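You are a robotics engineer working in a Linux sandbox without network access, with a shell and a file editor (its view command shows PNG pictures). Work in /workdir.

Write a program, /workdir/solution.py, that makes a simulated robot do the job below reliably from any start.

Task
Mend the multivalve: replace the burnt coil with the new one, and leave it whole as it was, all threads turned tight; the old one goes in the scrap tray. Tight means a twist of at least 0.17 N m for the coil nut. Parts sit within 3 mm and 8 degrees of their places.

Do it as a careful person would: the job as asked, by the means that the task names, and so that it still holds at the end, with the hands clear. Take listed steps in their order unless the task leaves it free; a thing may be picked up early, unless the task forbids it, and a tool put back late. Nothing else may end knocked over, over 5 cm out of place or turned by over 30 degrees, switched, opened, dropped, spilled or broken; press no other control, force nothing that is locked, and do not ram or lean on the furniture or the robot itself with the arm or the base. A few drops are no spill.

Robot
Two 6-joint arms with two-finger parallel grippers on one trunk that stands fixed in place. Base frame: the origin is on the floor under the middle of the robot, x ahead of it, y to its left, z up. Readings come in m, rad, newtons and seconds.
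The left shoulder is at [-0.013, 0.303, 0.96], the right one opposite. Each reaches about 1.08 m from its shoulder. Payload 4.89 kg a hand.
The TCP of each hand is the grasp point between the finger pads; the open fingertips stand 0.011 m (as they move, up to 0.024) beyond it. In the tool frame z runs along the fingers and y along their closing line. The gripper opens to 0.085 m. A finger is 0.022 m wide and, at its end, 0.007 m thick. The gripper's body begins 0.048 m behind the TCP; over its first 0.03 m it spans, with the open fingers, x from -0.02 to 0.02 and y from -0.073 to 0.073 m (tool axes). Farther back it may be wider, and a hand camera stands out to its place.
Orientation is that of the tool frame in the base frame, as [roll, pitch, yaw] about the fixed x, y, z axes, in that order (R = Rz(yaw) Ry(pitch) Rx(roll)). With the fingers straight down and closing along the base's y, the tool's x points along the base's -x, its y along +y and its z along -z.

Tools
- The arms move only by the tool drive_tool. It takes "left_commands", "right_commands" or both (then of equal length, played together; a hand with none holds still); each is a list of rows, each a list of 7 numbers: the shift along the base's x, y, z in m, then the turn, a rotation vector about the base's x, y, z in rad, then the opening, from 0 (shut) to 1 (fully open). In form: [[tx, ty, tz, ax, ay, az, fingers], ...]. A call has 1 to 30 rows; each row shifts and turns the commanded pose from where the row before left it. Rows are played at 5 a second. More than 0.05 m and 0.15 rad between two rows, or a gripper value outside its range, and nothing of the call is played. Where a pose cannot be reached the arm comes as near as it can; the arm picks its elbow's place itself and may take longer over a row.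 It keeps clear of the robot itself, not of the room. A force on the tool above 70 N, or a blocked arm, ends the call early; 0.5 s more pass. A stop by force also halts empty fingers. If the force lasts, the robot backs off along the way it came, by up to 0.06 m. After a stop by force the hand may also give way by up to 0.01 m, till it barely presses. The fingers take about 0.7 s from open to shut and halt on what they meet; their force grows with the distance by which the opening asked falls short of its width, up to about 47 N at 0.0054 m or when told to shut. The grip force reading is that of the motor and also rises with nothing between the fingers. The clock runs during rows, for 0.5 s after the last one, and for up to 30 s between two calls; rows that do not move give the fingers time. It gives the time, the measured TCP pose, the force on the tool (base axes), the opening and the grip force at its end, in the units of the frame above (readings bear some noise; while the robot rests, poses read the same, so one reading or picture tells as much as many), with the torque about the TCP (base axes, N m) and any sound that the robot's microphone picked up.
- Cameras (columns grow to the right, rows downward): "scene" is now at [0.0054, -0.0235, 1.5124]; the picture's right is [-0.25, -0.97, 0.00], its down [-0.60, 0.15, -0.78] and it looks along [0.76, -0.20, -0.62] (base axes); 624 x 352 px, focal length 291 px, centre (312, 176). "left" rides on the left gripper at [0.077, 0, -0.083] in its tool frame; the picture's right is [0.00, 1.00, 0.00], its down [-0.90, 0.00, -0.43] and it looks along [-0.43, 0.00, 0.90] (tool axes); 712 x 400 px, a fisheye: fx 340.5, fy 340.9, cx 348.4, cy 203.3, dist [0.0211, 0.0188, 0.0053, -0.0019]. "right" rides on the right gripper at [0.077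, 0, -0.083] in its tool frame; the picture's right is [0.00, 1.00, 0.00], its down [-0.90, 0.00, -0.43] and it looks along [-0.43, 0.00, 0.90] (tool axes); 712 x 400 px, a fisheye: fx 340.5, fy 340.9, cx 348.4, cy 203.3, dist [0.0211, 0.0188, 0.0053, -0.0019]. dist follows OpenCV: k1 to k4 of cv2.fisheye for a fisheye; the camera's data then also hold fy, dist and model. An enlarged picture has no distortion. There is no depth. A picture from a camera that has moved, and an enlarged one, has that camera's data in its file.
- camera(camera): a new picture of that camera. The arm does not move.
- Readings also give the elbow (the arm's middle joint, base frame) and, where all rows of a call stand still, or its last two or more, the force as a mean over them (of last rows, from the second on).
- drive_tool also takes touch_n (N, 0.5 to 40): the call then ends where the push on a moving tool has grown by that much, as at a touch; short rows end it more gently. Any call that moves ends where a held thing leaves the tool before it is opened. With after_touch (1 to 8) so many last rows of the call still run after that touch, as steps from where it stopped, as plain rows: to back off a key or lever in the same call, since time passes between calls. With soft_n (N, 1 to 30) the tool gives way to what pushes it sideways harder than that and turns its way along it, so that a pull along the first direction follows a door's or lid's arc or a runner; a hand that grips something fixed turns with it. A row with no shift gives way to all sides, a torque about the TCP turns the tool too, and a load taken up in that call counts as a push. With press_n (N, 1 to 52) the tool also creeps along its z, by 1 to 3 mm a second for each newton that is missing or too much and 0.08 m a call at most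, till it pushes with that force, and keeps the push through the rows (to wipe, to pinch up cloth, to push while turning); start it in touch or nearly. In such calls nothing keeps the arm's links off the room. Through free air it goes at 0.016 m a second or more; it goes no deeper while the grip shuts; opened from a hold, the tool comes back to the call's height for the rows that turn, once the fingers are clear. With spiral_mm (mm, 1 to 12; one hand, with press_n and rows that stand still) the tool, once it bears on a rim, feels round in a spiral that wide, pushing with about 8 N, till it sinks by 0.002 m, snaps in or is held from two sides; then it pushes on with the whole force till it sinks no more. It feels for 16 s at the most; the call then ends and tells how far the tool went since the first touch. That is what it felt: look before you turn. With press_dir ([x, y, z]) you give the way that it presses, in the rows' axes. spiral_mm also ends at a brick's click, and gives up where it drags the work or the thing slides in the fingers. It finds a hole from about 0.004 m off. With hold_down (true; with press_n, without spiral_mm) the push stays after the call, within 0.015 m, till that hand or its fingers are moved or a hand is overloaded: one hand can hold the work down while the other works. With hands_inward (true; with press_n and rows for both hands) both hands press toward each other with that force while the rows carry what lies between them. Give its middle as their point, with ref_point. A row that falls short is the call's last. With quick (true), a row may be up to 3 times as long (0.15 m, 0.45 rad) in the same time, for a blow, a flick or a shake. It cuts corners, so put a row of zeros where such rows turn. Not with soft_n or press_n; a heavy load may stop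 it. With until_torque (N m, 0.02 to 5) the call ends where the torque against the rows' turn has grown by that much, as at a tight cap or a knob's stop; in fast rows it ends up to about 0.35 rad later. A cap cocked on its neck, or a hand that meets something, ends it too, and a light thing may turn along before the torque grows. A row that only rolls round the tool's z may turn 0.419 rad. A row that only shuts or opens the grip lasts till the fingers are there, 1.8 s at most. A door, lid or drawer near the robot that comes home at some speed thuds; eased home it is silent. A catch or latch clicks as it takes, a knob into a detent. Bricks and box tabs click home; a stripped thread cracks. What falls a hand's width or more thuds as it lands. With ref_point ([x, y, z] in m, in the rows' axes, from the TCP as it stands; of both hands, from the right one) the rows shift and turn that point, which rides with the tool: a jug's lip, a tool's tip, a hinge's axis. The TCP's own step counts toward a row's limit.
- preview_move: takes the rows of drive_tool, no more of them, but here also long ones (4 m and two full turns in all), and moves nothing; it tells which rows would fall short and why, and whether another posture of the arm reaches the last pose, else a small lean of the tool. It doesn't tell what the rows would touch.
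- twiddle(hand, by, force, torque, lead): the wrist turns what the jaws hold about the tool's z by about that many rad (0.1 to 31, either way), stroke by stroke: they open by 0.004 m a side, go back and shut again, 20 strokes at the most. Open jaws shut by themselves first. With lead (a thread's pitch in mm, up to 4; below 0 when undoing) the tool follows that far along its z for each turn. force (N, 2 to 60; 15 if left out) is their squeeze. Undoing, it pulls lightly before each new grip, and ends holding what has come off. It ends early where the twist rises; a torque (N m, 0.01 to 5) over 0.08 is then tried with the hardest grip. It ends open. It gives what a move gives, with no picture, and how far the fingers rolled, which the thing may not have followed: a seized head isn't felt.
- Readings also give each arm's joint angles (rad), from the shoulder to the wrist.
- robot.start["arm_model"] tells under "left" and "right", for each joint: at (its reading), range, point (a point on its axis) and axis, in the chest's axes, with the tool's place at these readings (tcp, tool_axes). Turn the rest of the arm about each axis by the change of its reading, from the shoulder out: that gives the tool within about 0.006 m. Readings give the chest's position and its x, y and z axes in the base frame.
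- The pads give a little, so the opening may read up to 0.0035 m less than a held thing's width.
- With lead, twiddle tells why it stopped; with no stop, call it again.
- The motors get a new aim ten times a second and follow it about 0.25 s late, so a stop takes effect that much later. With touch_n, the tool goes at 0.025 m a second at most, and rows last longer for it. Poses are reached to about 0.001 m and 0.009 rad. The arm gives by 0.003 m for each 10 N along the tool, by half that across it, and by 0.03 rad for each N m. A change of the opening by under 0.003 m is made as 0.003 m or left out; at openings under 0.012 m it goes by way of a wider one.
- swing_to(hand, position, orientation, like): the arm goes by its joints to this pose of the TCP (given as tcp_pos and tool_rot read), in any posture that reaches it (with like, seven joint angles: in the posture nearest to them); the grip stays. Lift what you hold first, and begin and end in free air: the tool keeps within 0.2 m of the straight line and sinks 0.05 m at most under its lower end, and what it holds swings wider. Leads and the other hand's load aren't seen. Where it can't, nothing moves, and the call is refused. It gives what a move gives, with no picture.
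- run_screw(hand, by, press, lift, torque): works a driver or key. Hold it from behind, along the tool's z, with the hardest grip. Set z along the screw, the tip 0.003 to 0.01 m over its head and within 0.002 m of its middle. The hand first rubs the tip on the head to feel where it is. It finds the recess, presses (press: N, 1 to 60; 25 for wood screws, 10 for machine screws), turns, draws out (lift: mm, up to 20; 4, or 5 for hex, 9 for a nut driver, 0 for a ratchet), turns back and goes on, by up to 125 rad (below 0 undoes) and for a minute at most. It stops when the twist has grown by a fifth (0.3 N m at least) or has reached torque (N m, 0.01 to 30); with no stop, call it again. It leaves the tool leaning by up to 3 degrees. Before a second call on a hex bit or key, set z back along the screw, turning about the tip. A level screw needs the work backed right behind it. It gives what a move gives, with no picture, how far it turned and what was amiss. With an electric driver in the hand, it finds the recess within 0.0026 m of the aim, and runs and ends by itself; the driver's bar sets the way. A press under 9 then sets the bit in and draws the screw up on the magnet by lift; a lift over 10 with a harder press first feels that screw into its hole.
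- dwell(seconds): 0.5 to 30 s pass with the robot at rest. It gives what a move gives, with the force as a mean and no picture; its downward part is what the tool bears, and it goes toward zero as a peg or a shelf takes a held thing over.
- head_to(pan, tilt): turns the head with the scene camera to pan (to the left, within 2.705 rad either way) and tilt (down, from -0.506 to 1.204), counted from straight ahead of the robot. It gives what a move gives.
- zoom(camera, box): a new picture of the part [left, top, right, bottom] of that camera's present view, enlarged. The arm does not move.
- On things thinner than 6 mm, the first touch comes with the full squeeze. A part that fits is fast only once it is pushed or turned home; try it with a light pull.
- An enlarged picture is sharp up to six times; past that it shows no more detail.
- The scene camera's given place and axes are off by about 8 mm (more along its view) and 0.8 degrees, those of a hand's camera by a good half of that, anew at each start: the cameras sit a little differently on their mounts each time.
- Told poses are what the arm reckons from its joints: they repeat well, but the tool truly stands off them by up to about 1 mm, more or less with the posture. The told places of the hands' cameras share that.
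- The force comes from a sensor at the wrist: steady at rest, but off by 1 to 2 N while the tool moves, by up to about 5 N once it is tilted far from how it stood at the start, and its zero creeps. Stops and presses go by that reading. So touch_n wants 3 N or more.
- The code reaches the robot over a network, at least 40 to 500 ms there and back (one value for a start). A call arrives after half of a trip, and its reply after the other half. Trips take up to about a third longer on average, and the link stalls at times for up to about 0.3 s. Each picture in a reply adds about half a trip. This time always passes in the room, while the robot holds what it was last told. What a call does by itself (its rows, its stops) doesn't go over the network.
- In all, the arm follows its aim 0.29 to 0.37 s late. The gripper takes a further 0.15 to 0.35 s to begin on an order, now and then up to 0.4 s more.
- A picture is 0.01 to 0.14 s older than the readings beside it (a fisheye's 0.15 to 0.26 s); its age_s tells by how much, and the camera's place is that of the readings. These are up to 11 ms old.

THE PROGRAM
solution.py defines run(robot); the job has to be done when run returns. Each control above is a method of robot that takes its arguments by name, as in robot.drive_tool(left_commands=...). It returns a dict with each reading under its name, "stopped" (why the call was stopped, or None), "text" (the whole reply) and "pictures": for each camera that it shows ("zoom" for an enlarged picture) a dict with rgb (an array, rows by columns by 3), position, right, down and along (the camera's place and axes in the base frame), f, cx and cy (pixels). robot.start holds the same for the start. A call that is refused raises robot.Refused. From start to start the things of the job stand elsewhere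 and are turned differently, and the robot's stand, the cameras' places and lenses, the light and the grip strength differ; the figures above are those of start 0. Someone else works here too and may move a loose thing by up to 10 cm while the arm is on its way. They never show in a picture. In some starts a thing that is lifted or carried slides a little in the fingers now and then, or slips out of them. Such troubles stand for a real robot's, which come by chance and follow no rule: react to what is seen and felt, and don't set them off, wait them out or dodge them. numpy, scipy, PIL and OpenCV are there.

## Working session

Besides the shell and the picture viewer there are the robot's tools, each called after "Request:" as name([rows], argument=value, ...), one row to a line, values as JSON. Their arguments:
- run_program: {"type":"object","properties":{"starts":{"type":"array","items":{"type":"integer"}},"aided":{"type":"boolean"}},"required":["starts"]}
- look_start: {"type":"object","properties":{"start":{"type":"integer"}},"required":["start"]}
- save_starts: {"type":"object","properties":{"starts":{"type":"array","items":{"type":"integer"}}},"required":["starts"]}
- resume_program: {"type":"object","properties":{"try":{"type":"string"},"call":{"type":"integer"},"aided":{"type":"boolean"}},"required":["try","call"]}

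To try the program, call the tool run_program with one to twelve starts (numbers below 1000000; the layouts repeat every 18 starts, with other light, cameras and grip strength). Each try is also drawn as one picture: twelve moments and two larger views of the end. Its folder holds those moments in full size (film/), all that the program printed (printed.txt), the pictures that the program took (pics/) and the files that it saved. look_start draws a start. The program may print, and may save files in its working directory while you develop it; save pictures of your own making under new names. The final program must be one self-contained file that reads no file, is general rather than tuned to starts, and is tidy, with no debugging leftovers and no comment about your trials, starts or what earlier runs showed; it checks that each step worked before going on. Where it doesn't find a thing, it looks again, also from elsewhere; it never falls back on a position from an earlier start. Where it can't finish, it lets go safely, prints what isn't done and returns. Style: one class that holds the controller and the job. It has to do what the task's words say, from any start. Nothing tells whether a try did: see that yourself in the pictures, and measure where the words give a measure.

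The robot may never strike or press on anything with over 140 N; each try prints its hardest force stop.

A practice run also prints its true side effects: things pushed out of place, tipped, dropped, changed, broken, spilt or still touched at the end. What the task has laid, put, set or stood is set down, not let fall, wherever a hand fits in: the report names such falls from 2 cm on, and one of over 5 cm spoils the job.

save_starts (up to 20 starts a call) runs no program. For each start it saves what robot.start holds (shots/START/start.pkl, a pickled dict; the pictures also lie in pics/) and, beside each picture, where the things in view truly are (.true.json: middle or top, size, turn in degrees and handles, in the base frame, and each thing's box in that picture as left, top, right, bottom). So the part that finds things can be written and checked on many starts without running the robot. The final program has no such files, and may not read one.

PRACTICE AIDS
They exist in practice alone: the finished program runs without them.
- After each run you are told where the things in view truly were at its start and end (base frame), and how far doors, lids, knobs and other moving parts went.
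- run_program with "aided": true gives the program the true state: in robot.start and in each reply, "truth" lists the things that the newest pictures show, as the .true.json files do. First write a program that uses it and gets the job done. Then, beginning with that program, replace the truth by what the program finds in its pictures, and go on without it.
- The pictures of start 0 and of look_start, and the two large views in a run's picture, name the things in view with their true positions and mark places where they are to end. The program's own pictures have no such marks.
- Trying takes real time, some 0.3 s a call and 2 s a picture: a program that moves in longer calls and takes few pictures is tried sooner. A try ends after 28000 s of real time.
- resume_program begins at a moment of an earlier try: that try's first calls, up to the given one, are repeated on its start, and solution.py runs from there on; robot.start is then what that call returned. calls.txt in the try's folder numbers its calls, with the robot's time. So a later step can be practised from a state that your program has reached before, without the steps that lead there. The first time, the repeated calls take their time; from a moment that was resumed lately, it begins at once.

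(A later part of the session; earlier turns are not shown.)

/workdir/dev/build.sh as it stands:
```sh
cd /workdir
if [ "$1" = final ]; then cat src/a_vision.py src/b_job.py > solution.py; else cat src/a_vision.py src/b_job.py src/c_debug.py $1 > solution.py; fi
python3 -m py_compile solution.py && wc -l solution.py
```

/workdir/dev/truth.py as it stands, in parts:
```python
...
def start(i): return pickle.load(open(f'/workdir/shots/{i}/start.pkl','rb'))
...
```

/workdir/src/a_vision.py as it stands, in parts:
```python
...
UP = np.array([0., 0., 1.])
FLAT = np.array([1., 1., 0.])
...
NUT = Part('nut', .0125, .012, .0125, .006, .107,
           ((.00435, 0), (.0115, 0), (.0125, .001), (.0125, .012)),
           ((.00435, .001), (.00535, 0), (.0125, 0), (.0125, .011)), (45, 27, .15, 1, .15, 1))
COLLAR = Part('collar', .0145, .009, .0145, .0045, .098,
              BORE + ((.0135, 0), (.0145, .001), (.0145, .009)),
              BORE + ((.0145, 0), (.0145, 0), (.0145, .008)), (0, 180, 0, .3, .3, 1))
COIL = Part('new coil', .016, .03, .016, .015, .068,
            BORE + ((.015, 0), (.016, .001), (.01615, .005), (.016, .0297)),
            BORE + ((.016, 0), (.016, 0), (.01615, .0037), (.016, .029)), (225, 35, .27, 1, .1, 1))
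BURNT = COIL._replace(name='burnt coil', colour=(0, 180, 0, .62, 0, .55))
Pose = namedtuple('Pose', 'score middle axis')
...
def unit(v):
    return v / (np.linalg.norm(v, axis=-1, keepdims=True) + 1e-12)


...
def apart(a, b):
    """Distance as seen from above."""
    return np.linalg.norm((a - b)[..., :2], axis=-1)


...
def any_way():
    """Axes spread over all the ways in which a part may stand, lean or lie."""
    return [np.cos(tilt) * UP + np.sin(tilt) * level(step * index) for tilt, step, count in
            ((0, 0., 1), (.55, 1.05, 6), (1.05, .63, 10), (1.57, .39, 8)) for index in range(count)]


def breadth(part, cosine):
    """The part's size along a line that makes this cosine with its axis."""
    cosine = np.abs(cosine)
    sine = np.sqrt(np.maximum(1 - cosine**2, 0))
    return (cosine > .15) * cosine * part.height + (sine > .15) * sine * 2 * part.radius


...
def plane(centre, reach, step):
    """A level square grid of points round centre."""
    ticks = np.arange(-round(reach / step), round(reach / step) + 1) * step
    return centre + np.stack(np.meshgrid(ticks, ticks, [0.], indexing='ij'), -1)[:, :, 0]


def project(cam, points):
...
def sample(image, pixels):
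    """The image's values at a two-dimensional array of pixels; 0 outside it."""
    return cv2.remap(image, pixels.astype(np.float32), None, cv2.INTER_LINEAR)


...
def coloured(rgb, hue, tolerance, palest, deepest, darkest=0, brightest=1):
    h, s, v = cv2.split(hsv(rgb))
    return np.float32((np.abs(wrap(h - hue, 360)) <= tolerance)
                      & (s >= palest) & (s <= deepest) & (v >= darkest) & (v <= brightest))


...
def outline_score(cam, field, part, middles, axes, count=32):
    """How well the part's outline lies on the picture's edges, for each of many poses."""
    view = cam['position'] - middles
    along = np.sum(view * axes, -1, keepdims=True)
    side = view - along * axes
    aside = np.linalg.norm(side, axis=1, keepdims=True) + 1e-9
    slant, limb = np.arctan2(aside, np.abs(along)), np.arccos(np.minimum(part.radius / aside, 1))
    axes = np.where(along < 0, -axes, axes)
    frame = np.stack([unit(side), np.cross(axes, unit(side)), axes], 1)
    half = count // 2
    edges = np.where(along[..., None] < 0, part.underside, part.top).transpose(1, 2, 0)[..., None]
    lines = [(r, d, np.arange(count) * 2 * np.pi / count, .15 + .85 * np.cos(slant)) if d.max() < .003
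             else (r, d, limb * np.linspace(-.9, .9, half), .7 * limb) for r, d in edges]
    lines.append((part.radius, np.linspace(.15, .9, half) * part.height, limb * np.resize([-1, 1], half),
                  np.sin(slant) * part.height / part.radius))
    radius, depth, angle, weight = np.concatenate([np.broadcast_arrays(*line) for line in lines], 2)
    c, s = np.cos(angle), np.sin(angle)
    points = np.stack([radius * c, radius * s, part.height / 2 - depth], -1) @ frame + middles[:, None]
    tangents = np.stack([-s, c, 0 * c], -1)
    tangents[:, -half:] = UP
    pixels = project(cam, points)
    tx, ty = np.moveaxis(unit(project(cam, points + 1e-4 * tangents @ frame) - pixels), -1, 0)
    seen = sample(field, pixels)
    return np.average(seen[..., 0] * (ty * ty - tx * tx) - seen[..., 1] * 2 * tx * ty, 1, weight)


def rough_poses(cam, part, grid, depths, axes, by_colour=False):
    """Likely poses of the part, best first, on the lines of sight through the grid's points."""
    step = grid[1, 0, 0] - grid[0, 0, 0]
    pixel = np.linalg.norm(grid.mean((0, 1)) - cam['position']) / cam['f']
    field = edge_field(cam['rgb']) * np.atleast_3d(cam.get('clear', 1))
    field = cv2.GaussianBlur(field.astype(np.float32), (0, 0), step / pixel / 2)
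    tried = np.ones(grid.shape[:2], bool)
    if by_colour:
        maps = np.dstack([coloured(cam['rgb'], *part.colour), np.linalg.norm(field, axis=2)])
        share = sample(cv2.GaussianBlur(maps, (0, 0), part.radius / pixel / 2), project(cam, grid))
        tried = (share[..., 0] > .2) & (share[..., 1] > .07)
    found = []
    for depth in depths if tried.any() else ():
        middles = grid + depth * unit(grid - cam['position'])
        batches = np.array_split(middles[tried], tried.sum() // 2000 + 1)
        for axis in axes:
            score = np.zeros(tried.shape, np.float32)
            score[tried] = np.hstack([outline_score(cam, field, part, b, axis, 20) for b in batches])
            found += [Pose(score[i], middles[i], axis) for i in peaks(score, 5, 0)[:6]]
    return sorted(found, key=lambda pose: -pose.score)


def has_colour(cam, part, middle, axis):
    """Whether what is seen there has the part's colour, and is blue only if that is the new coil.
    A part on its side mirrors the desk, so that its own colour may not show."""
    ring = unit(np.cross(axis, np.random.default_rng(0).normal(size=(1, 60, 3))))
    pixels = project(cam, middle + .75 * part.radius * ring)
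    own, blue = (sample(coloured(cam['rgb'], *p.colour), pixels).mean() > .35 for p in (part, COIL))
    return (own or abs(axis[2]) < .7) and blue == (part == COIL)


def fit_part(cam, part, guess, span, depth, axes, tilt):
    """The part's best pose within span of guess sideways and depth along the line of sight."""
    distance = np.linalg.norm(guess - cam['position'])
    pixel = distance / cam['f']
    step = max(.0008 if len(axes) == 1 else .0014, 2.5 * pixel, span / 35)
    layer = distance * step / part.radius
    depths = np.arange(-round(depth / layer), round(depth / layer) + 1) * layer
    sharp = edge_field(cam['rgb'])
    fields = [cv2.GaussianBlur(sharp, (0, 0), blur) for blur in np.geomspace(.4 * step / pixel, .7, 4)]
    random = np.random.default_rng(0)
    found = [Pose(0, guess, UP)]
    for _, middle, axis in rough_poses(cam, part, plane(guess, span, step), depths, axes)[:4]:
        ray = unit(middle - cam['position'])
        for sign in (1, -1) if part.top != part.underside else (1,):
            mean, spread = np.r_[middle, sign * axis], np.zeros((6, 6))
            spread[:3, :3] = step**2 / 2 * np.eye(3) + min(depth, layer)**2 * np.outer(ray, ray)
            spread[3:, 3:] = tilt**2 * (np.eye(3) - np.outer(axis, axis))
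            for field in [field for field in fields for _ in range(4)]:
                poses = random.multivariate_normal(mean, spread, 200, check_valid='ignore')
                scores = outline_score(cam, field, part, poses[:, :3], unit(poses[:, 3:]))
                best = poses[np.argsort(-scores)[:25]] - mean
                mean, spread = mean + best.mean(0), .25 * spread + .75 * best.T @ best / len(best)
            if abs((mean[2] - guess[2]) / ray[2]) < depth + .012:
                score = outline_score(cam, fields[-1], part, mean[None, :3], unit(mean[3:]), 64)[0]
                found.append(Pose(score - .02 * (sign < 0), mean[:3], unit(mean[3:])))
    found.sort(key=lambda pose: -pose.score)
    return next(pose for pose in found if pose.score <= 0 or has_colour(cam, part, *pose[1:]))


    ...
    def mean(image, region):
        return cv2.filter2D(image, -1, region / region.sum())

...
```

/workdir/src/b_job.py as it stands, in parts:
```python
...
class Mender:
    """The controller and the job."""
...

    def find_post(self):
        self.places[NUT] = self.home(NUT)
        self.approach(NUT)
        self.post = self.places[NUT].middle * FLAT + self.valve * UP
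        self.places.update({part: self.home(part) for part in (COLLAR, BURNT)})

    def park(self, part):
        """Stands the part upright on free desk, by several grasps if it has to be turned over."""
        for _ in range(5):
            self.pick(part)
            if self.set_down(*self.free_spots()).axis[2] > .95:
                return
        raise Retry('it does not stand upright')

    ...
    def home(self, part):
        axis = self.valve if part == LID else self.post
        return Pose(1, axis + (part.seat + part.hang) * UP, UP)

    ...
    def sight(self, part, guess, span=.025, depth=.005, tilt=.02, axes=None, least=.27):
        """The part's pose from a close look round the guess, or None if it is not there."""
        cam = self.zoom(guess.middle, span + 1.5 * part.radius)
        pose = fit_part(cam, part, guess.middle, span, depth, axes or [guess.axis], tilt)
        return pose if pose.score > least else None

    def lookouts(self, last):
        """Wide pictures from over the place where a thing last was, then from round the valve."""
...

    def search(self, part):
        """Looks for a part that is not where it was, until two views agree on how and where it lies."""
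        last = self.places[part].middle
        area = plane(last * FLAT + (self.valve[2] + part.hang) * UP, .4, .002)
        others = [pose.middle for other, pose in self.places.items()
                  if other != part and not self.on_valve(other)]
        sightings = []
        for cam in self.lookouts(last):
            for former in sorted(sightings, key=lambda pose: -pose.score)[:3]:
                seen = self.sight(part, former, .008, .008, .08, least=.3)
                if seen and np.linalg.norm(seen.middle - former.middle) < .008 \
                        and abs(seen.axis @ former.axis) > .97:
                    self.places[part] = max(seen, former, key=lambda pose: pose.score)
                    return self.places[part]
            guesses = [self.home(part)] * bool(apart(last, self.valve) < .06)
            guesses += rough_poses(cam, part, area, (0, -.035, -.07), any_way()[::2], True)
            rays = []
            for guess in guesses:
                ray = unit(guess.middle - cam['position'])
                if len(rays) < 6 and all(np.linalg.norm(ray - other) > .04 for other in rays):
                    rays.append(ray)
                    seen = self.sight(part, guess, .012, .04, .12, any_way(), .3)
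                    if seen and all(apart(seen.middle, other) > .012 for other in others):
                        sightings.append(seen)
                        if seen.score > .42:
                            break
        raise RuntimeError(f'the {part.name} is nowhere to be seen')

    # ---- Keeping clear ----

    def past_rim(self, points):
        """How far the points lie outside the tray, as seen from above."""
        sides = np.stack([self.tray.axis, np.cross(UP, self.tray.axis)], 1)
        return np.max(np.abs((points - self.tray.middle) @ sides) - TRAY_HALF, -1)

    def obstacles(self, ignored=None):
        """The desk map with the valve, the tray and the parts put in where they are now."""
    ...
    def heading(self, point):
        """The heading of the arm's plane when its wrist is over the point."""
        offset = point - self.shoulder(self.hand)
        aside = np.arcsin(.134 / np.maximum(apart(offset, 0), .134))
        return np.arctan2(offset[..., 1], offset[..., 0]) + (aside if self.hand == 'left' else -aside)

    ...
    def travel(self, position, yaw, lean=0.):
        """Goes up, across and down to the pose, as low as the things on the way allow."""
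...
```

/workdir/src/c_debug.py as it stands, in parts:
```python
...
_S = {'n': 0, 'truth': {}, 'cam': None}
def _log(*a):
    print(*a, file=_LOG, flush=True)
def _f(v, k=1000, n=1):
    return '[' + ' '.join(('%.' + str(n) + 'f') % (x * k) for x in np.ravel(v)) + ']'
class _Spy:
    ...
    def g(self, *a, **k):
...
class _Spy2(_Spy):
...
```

View /tmp/a.png

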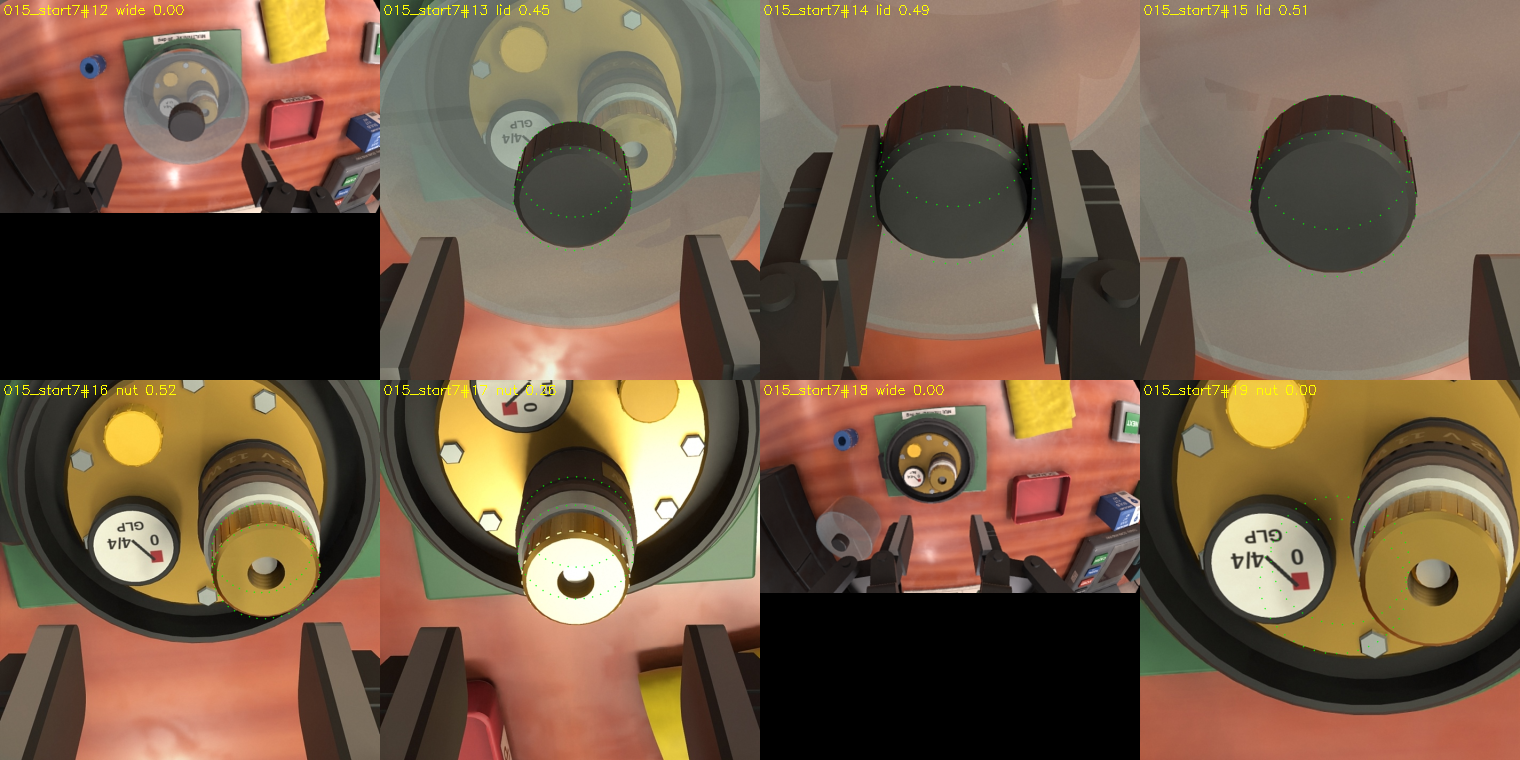

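```bash
cd /workdir && python3 - <<'E'
p='src/a_vision.py'; s=open(p).read()
a=s.index("def has_colour"); b=s.index("def fit_part")
s=s[:a]+'''def colour_match(cam, part, middle, axis):
    """1 where the part's own colour shows, less where glare or the mirrored desk may be hiding it,
    and 0 where any other part has the blue of the new coil."""
    ring = unit(np.cross(axis, np.random.default_rng(0).normal(size=(1, 60, 3))))
    pixels = project(cam, middle + .75 * part.radius * ring)
    own, blue = (sample(coloured(cam['rgb'], *p.colour), pixels).mean() > .35 for p in (part, COIL))
    return 0 if blue and part != COIL else 1 if own else .7


'''+s[b:]
s=s.replace('''    found.sort(key=lambda pose: -pose.score)
    return next(pose for pose in found if pose.score <= 0 or has_colour(cam, part, *pose[1:]))
''','''    for pose in sorted(found, key=lambda pose: -pose.score):
        match = colour_match(cam, part, pose.middle, pose.axis)
        if match:
            return pose._replace(score=pose.score * match)
    return Pose(0, guess, UP)
''')
s=s.replace("    found = [Pose(0, guess, UP)]\n","    found = []\n")
s=s.replace("score - .02 * (sign < 0)","score - .04 * (sign < 0)")
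s=s.replace('''    return np.average(seen[..., 0] * (ty * ty - tx * tx) - seen[..., 1] * 2 * tx * ty, 1, weight)
''','''    score = np.average(seen[..., 0] * (ty * ty - tx * tx) - seen[..., 1] * 2 * tx * ty, 1, weight)
    return score * np.where(along[:, 0] < 0, .9, 1)  # the plainer underside is easier to match
''')
open(p,'w').write(s)
p='src/b_job.py'; s=open(p).read()
a=s.index("    def find_post"); b=s.index("    def park(")
s=s[:a]+'''    def find_post(self):
        """Finds the nut in the open housing, then measures its place from right above."""
        for _ in range(2):
            self.travel(self.home(NUT).middle + (self.HOVER + .02) * UP, self.heading(self.post))
            nut = self.sight(NUT, self.home(NUT)) or self.search(NUT, self.home(NUT).middle)
            self.post = nut.middle * FLAT + self.valve * UP
        self.places.update({part: self.home(part) for part in (NUT, COLLAR, BURNT)})

'''+s[b:]
a=s.index("    def search"); b=s.index("    # ---- Keeping clear")
s=s[:a]+'''    def search(self, part, last=None):
        """Looks for a part that is not where it was, until two views agree on how and where it lies."""
        last = self.places[part].middle if last is None else last
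        sightings = []
        for cam in self.lookouts(last):
            for former in sorted(sightings, key=lambda pose: -pose.score)[:3]:
                seen = self.sight(part, former, .008, .008, .08, least=.3)
                if seen and np.linalg.norm(seen.middle - former.middle) < .008 \\
                        and abs(seen.axis @ former.axis) > .97:
                    self.places[part] = max(seen, former, key=lambda pose: pose.score)
                    return self.places[part]
            for guess in self.guesses(cam, part, last):
                seen = self.sight(part, guess, .012, .02, .12, any_way(), .3)
                if seen and self.could_rest(part, seen, .008):
                    sightings.append(seen)
                    if seen.score > .42:
                        break
        raise RuntimeError(f'the {part.name} is nowhere to be seen')

    def guesses(self, cam, part, last):
        """The few places in a wide picture that are worth a close look for the part."""
        area = plane(last * FLAT + (self.valve[2] + part.hang) * UP, .4, .002)
        guesses = [self.home(part)] * bool(apart(last, self.valve) < .06)
        for guess in rough_poses(cam, part, area, (0, -.03, -.06, -.09), any_way()[::2], True):
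            if len(guesses) < 6 and all(np.linalg.norm(guess.middle - g.middle) > .015 for g in guesses):
                guesses += [guess] * self.could_rest(part, guess, .02)
        return guesses

    def could_rest(self, part, pose, tolerance):
        """Whether the part would lie on something in this pose, and not in another part's place."""
        bottom = pose.middle[2] - self.valve[2] - breadth(part, pose.axis[2]) / 2
        below = self.obstacles(part)[apart(self.grid, pose.middle) < part.foot].max(initial=0)
        taken = any(np.linalg.norm(pose.middle - there.middle) < .006
                    for other, there in self.places.items() if other != part)
        return bool(-tolerance < bottom < below + part.hang - part.height / 2 + tolerance and not taken)

'''+s[b:]
open(p,'w').write(s)
E
sh dev/build.sh
```

```text
1176 solution.py
```

Request:
run_program(starts=[10,14,17,6,8,7], aided=true)

```text
start 10: the program ran to its end; ended at 689 s after 347 calls; force stops 0; side effects: none; picture: runs/016_start10/film.png
truly, at the start (base frame, m): coil middle [0.915, 0.285, 0.779], turned 77.0 degrees; sealing collar middle [0.747, 0.333, 0.867], turned -47.0 degrees; coil nut middle [0.747, 0.333, 0.878], turned 178.0 degrees; housing lid middle [0.759, 0.321, 0.866], turned -47.0 degrees; burnt coil middle [0.747, 0.333, 0.847], turned -47.0 degrees; scrap top [0.695, 0.521, 0.768], turned -44.0 degrees; back turn key middle [0.424, 0.593, 0.791], slid to -0.0 (shut 0.0, open 0.003); next turn key middle [0.455, 0.56, 0.791], slid to -0.0 (shut 0.0, open 0.003); turn call box middle [0.443, 0.573, 0.776], turned -47.0 degrees; bulb kit box middle [0.575, 0.709, 0.799], turned -42.0 degrees; oil filter box middle [0.479, 0.798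, 0.814], turned -53.0 degrees; coin middle [0.317, 0.697, 0.769], turned -137.0 degrees; coin middle [0.331, 0.723, 0.769], turned -137.0 degrees
truly, at the end (base frame, m): coil middle [0.747, 0.333, 0.847], turned 77.0 degrees; sealing collar middle [0.747, 0.333, 0.867], turned -49.0 degrees; coil nut middle [0.747, 0.333, 0.877], turned 14.0 degrees; housing lid middle [0.759, 0.321, 0.866], turned -51.0 degrees; burnt coil middle [0.693, 0.52, 0.783], turned -25.0 degrees; scrap top [0.695, 0.521, 0.768], turned -44.0 degrees; scrap tray middle [0.695, 0.521, 0.777], turned -44.0 degrees; duster middle [0.581, 0.395, 0.776], its own corners [[0.578, 0.461, 0.767], [0.568, 0.456, 0.773], [0.549, 0.459, 0.774], [0.574, 0.461, 0.785]], 29% lying open; multivalve middle [0.759, 0.321, 0.821], turned -47.0 degrees; bulb kit box middle [0.575, 0.709, 0.799], turned -42.0 degrees; till cash key middle [0.686, 0.79, 0.817], slid to -0.0 (shut 0.0, open 0.003); next turn key middle [0.455, 0.56, 0.791], slid to -0.0 (shut 0.0, open 0.003); till total key middle [0.721, 0.823, 0.817], slid to -0.0 (shut 0.0, open 0.003); turn call box middle [0.443, 0.573, 0.776], turned -47.0 degrees; leaflet middle [1.028, 0.637, 0.897], turned -46.0 degrees; back turn key middle [0.424, 0.593, 0.791], slid to -0.0 (shut 0.0, open 0.003)
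truly, parts that move: back turn key slides from 0 (shut) to 3 (open) mm: -0 at the start, -0 to -0 on the way, -0 at the end; next turn key slides from 0 (shut) to 3 (open) mm: -0 at the start, -0 to -0 on the way, -0 at the end; till cash key slides from 0 (shut) to 3 (open) mm: -0 at the start, -0 to -0 on the way, -0 at the end; till total key slides from 0 (shut) to 3 (open) mm: -0 at the start, -0 to -0 on the way, -0 at the end; till void key slides from 0 (shut) to 3 (open) mm: -0 at the start, -0 to -0 on the way, -0 at the end; till no sale key slides from 0 (shut) to 3 (open) mm: -0 at the start, -0 to -0 on the way, -0 at the end
The multivalve is mended.

start 14: the program ran to its end; ended at 666 s after 349 calls; force stops 0; side effects: none; picture: runs/016_start14/film.png
truly, at the start (base frame, m): coil middle [0.913, 0.142, 0.784], turned -142.0 degrees; sealing collar middle [0.865, 0.309, 0.871], turned -40.0 degrees; coil nut middle [0.865, 0.309, 0.882], turned -40.0 degrees; housing lid middle [0.878, 0.298, 0.871], turned -40.0 degrees; burnt coil middle [0.865, 0.309, 0.852], turned -40.0 degrees; scrap top [0.789, 0.488, 0.773], turned -37.0 degrees; back turn key middle [0.51, 0.525, 0.796], slid to -0.0 (shut 0.0, open 0.003); next turn key middle [0.546, 0.496, 0.796], slid to -0.0 (shut 0.0, open 0.003); turn call box middle [0.532, 0.507, 0.781], turned -40.0 degrees; bulb kit box middle [0.646, 0.66, 0.814], turned 54.0 degrees; coin middle [0.391, 0.614, 0.774], turned -130.0 degrees; coin middle [0.402, 0.641, 0.774], turned -130.0 degrees; oil filter box middle [0.539, 0.735, 0.819], turned -46.0 degrees; coin middle [0.362, 0.616, 0.774], turned -130.0 degrees; coin dish middle [0.378, 0.635, 0.778], turned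 -130.0 degrees; duster middle [0.692, 0.348, 0.781], its own corners [[0.68, 0.413, 0.772], [0.671, 0.408, 0.777], [0.652, 0.408, 0.778], [0.677, 0.413, 0.79]], 29% lying open
truly, at the end (base frame, m): coil middle [0.865, 0.308, 0.852], turned -132.0 degrees; sealing collar middle [0.865, 0.308, 0.871], turned -34.0 degrees; coil nut middle [0.865, 0.309, 0.882], turned 154.0 degrees; housing lid middle [0.878, 0.298, 0.871], turned -39.0 degrees; burnt coil middle [0.79, 0.488, 0.788], turned -25.0 degrees; scrap top [0.789, 0.488, 0.773], turned -37.0 degrees; scrap tray middle [0.789, 0.488, 0.781], turned -37.0 degrees; bulb kit box middle [0.646, 0.66, 0.814], turned 54.0 degrees; duster middle [0.692, 0.348, 0.781], its own corners [[0.68, 0.413, 0.772], [0.671, 0.408, 0.777], [0.652, 0.408, 0.778], [0.677, 0.413, 0.79]], 29% lying open; multivalve middle [0.878, 0.298, 0.826], turned -40.0 degrees; till cash key middle [0.745, 0.754, 0.822], slid to -0.0 (shut 0.0, open 0.003); next turn key middle [0.546, 0.496, 0.796], slid to -0.0 (shut 0.0, open 0.003); till total key middle [0.775, 0.791, 0.822], slid to -0.0 (shut 0.0, open 0.003); turn call box middle [0.532, 0.507, 0.781], turned -40.0 degrees; leaflet middle [1.106, 0.645, 0.902], turned -28.0 degrees; back turn key middle [0.51, 0.525, 0.796], slid to -0.0 (shut 0.0, open 0.003)
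truly, parts that move: back turn key slides from 0 (shut) to 3 (open) mm: -0 at the start, -0 to -0 on the way, -0 at the end; next turn key slides from 0 (shut) to 3 (open) mm: -0 at the start, -0 to -0 on the way, -0 at the end; till cash key slides from 0 (shut) to 3 (open) mm: -0 at the start, -0 to -0 on the way, -0 at the end; till total key slides from 0 (shut) to 3 (open) mm: -0 at the start, -0 to -0 on the way, -0 at the end; till void key slides from 0 (shut) to 3 (open) mm: -0 at the start, -0 to -0 on the way, -0 at the end; till no sale key slides from 0 (shut) to 3 (open) mm: -0 at the start, -0 to -0 on the way, -0 at the end
The multivalve is mended.

start 17: the program ran to its end; ended at 713 s after 384 calls; force stops 0; side effects: none; picture: runs/016_start17/film.png
truly, at the start (base frame, m): coil middle [0.656, 0.215, 0.783], turned 178.0 degrees; sealing collar middle [0.708, 0.347, 0.87], turned -52.0 degrees; coil nut middle [0.708, 0.347, 0.881], turned -52.0 degrees; housing lid middle [0.719, 0.334, 0.87], turned -52.0 degrees; burnt coil middle [0.708, 0.347, 0.851], turned -52.0 degrees; scrap top [0.671, 0.539, 0.772], turned -49.0 degrees; next turn key middle [0.435, 0.596, 0.795], slid to -0.0 (shut 0.0, open 0.003); back turn key middle [0.406, 0.632, 0.795], slid to -0.0 (shut 0.0, open 0.003); turn call box middle [0.423, 0.61, 0.78], turned -52.0 degrees; duster middle [0.548, 0.422, 0.779], its own corners [[0.549, 0.488, 0.771], [0.539, 0.484, 0.776], [0.521, 0.488, 0.777], [0.546, 0.489, 0.789]], 29% lying open
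truly, at the end (base frame, m): coil middle [0.709, 0.347, 0.851], turned 180.0 degrees; sealing collar middle [0.709, 0.348, 0.87], turned -55.0 degrees; coil nut middle [0.708, 0.347, 0.881], turned 122.0 degrees; housing lid middle [0.719, 0.334, 0.87], turned -52.0 degrees; burnt coil middle [0.669, 0.538, 0.787], turned -34.0 degrees; scrap top [0.671, 0.539, 0.772], turned -49.0 degrees; scrap tray middle [0.671, 0.539, 0.78], turned -49.0 degrees; bulb kit box middle [0.566, 0.736, 0.813], turned -138.0 degrees; duster middle [0.548, 0.422, 0.779], its own corners [[0.549, 0.488, 0.771], [0.539, 0.484, 0.776], [0.521, 0.488, 0.777], [0.546, 0.489, 0.789]], 29% lying open; multivalve middle [0.719, 0.334, 0.825], turned -52.0 degrees; till cash key middle [0.682, 0.808, 0.821], slid to -0.0 (shut 0.0, open 0.003); next turn key middle [0.435, 0.596, 0.795], slid to -0.0 (shut 0.0, open 0.003); till total key middle [0.72, 0.838, 0.821], slid to -0.0 (shut 0.0, open 0.003); leaflet middle [1.014, 0.526, 0.9], turned -58.0 degrees; turn call box middle [0.423, 0.61, 0.78], turned -52.0 degrees; back turn key middle [0.406, 0.632, 0.795], slid to -0.0 (shut 0.0, open 0.003)
truly, parts that move: next turn key slides from 0 (shut) to 3 (open) mm: -0 at the start, -0 to -0 on the way, -0 at the end; back turn key slides from 0 (shut) to 3 (open) mm: -0 at the start, -0 to -0 on the way, -0 at the end; till cash key slides from 0 (shut) to 3 (open) mm: -0 at the start, -0 to -0 on the way, -0 at the end; till total key slides from 0 (shut) to 3 (open) mm: -0 at the start, -0 to -0 on the way, -0 at the end; till void key slides from 0 (shut) to 3 (open) mm: -0 at the start, -0 to -0 on the way, -0 at the end
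The multivalve is mended.

start 6: the program ran to its end; ended at 706 s after 354 calls; force stops 0; side effects: none; picture: runs/016_start6/film.png
truly, at the start (base frame, m): coil middle [0.941, 0.068, 0.768], turned -112.0 degrees; sealing collar middle [0.881, 0.292, 0.855], turned -41.0 degrees; coil nut middle [0.881, 0.292, 0.867], turned 68.0 degrees; housing lid middle [0.894, 0.281, 0.855], turned -41.0 degrees; burnt coil middle [0.881, 0.292, 0.836], turned -41.0 degrees; scrap top [0.81, 0.474, 0.757], turned -38.0 degrees; back turn key middle [0.532, 0.518, 0.78], slid to -0.0 (shut 0.0, open 0.003); next turn key middle [0.566, 0.487, 0.78], slid to -0.0 (shut 0.0, open 0.003); turn call box middle [0.553, 0.499, 0.765], turned -41.0 degrees; coin middle [0.415, 0.609, 0.758], turned -131.0 degrees; coin middle [0.386, 0.612, 0.758], turned -131.0 degrees; coin dish middle [0.402, 0.631, 0.762], turned -131.0 degrees; coin middle [0.427, 0.636, 0.758], turned -131.0 degrees
truly, at the end (base frame, m): coil middle [0.881, 0.293, 0.836], turned -99.0 degrees; sealing collar middle [0.881, 0.293, 0.855], turned -41.0 degrees; coil nut middle [0.881, 0.292, 0.866], turned 23.0 degrees; housing lid middle [0.893, 0.281, 0.855], turned -41.0 degrees; burnt coil middle [0.81, 0.473, 0.772], turned -4.0 degrees; scrap top [0.81, 0.474, 0.757], turned -38.0 degrees; scrap tray middle [0.81, 0.474, 0.765], turned -38.0 degrees; multivalve middle [0.893, 0.281, 0.81], turned -41.0 degrees; duster middle [0.709, 0.336, 0.764], its own corners [[0.699, 0.402, 0.756], [0.689, 0.396, 0.761], [0.671, 0.397, 0.762], [0.695, 0.402, 0.774]], 29% lying open; bulb kit box middle [0.67, 0.649, 0.788], turned -36.0 degrees; leaflet middle [1.11,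 0.558, 0.885], turned -45.0 degrees; till cash key middle [0.772, 0.741, 0.806], slid to -0.0 (shut 0.0, open 0.003); next turn key middle [0.566, 0.487, 0.78], slid to -0.0 (shut 0.0, open 0.003); till total key middle [0.803, 0.777, 0.806], slid to -0.0 (shut 0.0, open 0.003); turn call box middle [0.553, 0.499, 0.765], turned -41.0 degrees; back turn key middle [0.532, 0.518, 0.78], slid to -0.0 (shut 0.0, open 0.003)
truly, parts that move: back turn key slides from 0 (shut) to 3 (open) mm: -0 at the start, -0 to -0 on the way, -0 at the end; next turn key slides from 0 (shut) to 3 (open) mm: -0 at the start, -0 to -0 on the way, -0 at the end; till cash key slides from 0 (shut) to 3 (open) mm: -0 at the start, -0 to -0 on the way, -0 at the end; till total key slides from 0 (shut) to 3 (open) mm: -0 at the start, -0 to -0 on the way, -0 at the end; till void key slides from 0 (shut) to 3 (open) mm: -0 at the start, -0 to -0 on the way, -0 at the end; till no sale key slides from 0 (shut) to 3 (open) mm: -0 at the start, -0 to -0 on the way, -0 at the end
The multivalve is mended.

start 8: the program ran to its end; ended at 659 s after 329 calls; force stops 0; side effects: none; picture: runs/016_start8/film.png
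truly, at the start (base frame, m): coil middle [0.829, 0.233, 0.773], turned -69.0 degrees; sealing collar middle [0.698, 0.403, 0.86], turned -48.0 degrees; coil nut middle [0.698, 0.403, 0.871], turned -48.0 degrees; housing lid middle [0.709, 0.391, 0.86], turned -48.0 degrees; burnt coil middle [0.698, 0.403, 0.841], turned -48.0 degrees; scrap top [0.649, 0.592, 0.762], turned -45.0 degrees; next turn key middle [0.409, 0.633, 0.785], slid to -0.0 (shut 0.0, open 0.003); back turn key middle [0.378, 0.668, 0.785], slid to -0.0 (shut 0.0, open 0.003); turn call box middle [0.397, 0.647, 0.77], turned -48.0 degrees; bulb kit box middle [0.531, 0.782, 0.793], turned -43.0 degrees; oil filter box middle [0.436, 0.871, 0.808], turned -54.0 degrees; coin middle [0.273, 0.772, 0.763], turned -138.0 degrees; coin middle [0.287, 0.798, 0.763], turned -138.0 degrees; duster middle [0.533, 0.467, 0.769], its own corners [[0.53, 0.533, 0.761], [0.52, 0.529, 0.766], [0.502, 0.531, 0.767], [0.527, 0.533, 0.779]], 29% lying open; scrap tray middle [0.649, 0.592, 0.77], turned -45.0 degrees; till cash key middle [0.642, 0.861, 0.811], slid to -0.0 (shut 0.0, open 0.003)
truly, at the end (base frame, m): coil middle [0.698, 0.403, 0.841], turned -56.0 degrees; sealing collar middle [0.699, 0.403, 0.86], turned -50.0 degrees; coil nut middle [0.698, 0.403, 0.871], turned 110.0 degrees; housing lid middle [0.709, 0.391, 0.86], turned -47.0 degrees; burnt coil middle [0.648, 0.593, 0.777], turned -30.0 degrees; scrap top [0.649, 0.592, 0.762], turned -45.0 degrees; scrap tray middle [0.649, 0.592, 0.77], turned -45.0 degrees; duster middle [0.533, 0.467, 0.769], its own corners [[0.53, 0.533, 0.761], [0.52, 0.529, 0.766], [0.502, 0.531, 0.767], [0.527, 0.533, 0.779]], 29% lying open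; multivalve middle [0.709, 0.391, 0.815], turned -48.0 degrees; bulb kit box middle [0.531, 0.782, 0.793], turned -43.0 degrees; till cash key middle [0.642, 0.861, 0.811], slid to -0.0 (shut 0.0, open 0.003); next turn key middle [0.409, 0.633, 0.785], slid to -0.0 (shut 0.0, open 0.003); till total key middle [0.678, 0.893, 0.811], slid to -0.0 (shut 0.0, open 0.003); turn call box middle [0.397, 0.647, 0.77], turned -48.0 degrees; back turn key middle [0.378, 0.668, 0.785], slid to -0.0 (shut 0.0, open 0.003); till void key middle [0.713, 0.926, 0.811], slid to -0.0 (shut 0.0, open 0.003)
truly, parts that move: next turn key slides from 0 (shut) to 3 (open) mm: -0 at the start, -0 to -0 on the way, -0 at the end; back turn key slides from 0 (shut) to 3 (open) mm: -0 at the start, -0 to -0 on the way, -0 at the end; till cash key slides from 0 (shut) to 3 (open) mm: -0 at the start, -0 to -0 on the way, -0 at the end; till total key slides from 0 (shut) to 3 (open) mm: -0 at the start, -0 to -0 on the way, -0 at the end; till void key slides from 0 (shut) to 3 (open) mm: -0 at the start, -0 to -0 on the way, -0 at the end; till no sale key slides from 0 (shut) to 3 (open) mm: -0 at the start, -0 to -0 on the way, -0 at the end
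The multivalve is mended.

start 7: the program ran to its end; ended at 801 s after 367 calls; force stops 0; side effects: none; picture: runs/016_start7/film.png
truly, at the start (base frame, m): coil middle [0.78, -0.442, 0.772], turned -77.0 degrees; housing lid middle [0.812, -0.303, 0.859], turned -86.0 degrees; scrap top [0.888, -0.107, 0.761], turned -83.0 degrees; next turn key middle [0.725, 0.074, 0.784], slid to -0.0 (shut 0.0, open 0.003); back turn key middle [0.722, 0.12, 0.784], slid to -0.0 (shut 0.0, open 0.003); multivalve middle [0.812, -0.303, 0.814], turned -86.0 degrees; turn call box middle [0.724, 0.092, 0.769], turned -86.0 degrees; quotation sheet middle [0.92, -0.717, 0.989], its own corners [[0.998, -0.552, 0.988], [0.791, -0.588, 0.989], [0.842, -0.881, 0.989], [1.049, -0.845, 0.989]], 100% lying open
truly, at the end (base frame, m): coil middle [0.811, -0.286, 0.84], turned -66.0 degrees; sealing collar middle [0.81, -0.286, 0.859], turned -87.0 degrees; coil nut middle [0.81, -0.286, 0.87], turned 98.0 degrees; housing lid middle [0.812, -0.303, 0.859], turned -85.0 degrees; burnt coil middle [0.888, -0.117, 0.776], turned -75.0 degrees; scrap top [0.888, -0.107, 0.761], turned -83.0 degrees; scrap tray middle [0.888, -0.107, 0.769], turned -83.0 degrees; duster middle [0.72, -0.134, 0.768], its own corners [[0.759, -0.08, 0.76], [0.748, -0.077, 0.765], [0.735, -0.064, 0.766], [0.756, -0.078, 0.778]], 29% lying open; multivalve middle [0.812, -0.303, 0.814], turned -86.0 degrees; next turn key middle [0.725, 0.074, 0.784], slid to -0.0 (shut 0.0, open 0.003); bulb kit box middle [0.913, 0.115, 0.792], turned -81.0 degrees; turn call box middle [0.724, 0.092, 0.769], turned -86.0 degrees; back turn key middle [0.722, 0.12, 0.784], slid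 to -0.0 (shut 0.0, open 0.003); till cash key middle [1.05, 0.108, 0.81], slid to -0.0 (shut 0.0, open 0.003); till total key middle [1.098, 0.112, 0.81], slid to -0.0 (shut 0.0, open 0.003)
truly, parts that move: next turn key slides from 0 (shut) to 3 (open) mm: -0 at the start, -0 to -0 on the way, -0 at the end; back turn key slides from 0 (shut) to 3 (open) mm: -0 at the start, -0 to -0 on the way, -0 at the end; till cash key slides from 0 (shut) to 3 (open) mm: -0 at the start, -0 to -0 on the way, -0 at the end; till total key slides from 0 (shut) to 3 (open) mm: -0 at the start, -0 to -0 on the way, -0 at the end; till void key slides from 0 (shut) to 3 (open) mm: -0 at the start, -0 to -0 on the way, -0 at the end
The multivalve is mended.
```

```bash
cd /workdir && ls runs/016_start10 | head -8; cat > dev/ev.sh <<'E'
for r in /workdir/runs/$1_start*; do echo "== $(basename $r)"; grep -n 'MOVED\|SEARCH\|!!\|left the tool\|DROP\|thud' $r/log.txt | cut -c1-${2:-150}; done
E
sh dev/ev.sh 016; cat runs/016_*/log.txt | grep 'see#' | awk '{n=$2; s=$3; if(n=="new"||n=="burnt") s=$4; print n, s}' | sort | awk '{c[$1]++; if(c[$1]<=5) l[$1]=l[$1]" "$2} END{for(k in l) print k,c[k],l[k]}'
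```

```text
calls.txt
film
film.png
log.txt
map.pkl
pics
printed.txt
see001.pkl
== 016_start10
== 016_start14
== 016_start17
241:  MOVED coil [0.656, 0.215, 0.783] -> [0.602, 0.279, 0.783] tilt 0
243:SEARCH new coil t=347
== 016_start6
== 016_start7
== 016_start8
nut 140  0.45 0.47 0.48 0.48 0.48
new 25  0.05 0.45 0.49 0.50 0.50
lid 72  0.32 0.32 0.37 0.38 0.40
collar 36  0.43 0.43 0.47 0.48 0.50
burnt 30  0.41 0.42 0.42 0.44 0.44
```

```bash
cd /workdir && cat > dev/x_drop.py <<'E'

class _Spy3(_Spy2):
    P, MAX = .2, 4
    ONLY = None
    def drive_tool(s, **k):
        m = _S.get('m'); key = m.hand + '_commands'; rows = np.array(k[key])
        rng = _S.setdefault('rng', np.random.default_rng(int(s._r.start['pictures']['scene']['rgb'][::9, ::9].sum())))
        shift = rows[:, :3].sum(0)
        if m.held and (not s.ONLY or m.held.name in s.ONLY) and np.linalg.norm(shift) > .03 and 'press_n' not in k and _S.get('drops', 0) < s.MAX and rng.random() < s.P * (2 if apart(shift, 0) > .03 else .4):
            _S['drops'] = _S.get('drops', 0) + 1
            n = rng.integers(0, max(len(rows) - 3, 1)); rows = rows[:n + 4]; rows[n:, 6] = (m.width + .008) / .085
            r = s._r.drive_tool(**dict(k, **{key: rows.tolist()})); heard = [l for l in r['text'].split('\n') if l.startswith('heard')]
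            s._r.dwell(seconds=.5)
            r = s._r.drive_tool(**{key: [[0] * 7] * 2})
            _log('  DROP', m.held.name, 'at', _f(np.array(r[m.hand + '_tcp_pos']) - m.valve), heard)
            return dict(r, stopped='left the tool')
        return _Spy2.drive_tool(s, **k)
def run(robot):
    Mender(_Spy3(robot)).run()
E
sh dev/build.sh dev/x_drop.py
```

```text
1195 solution.py
```

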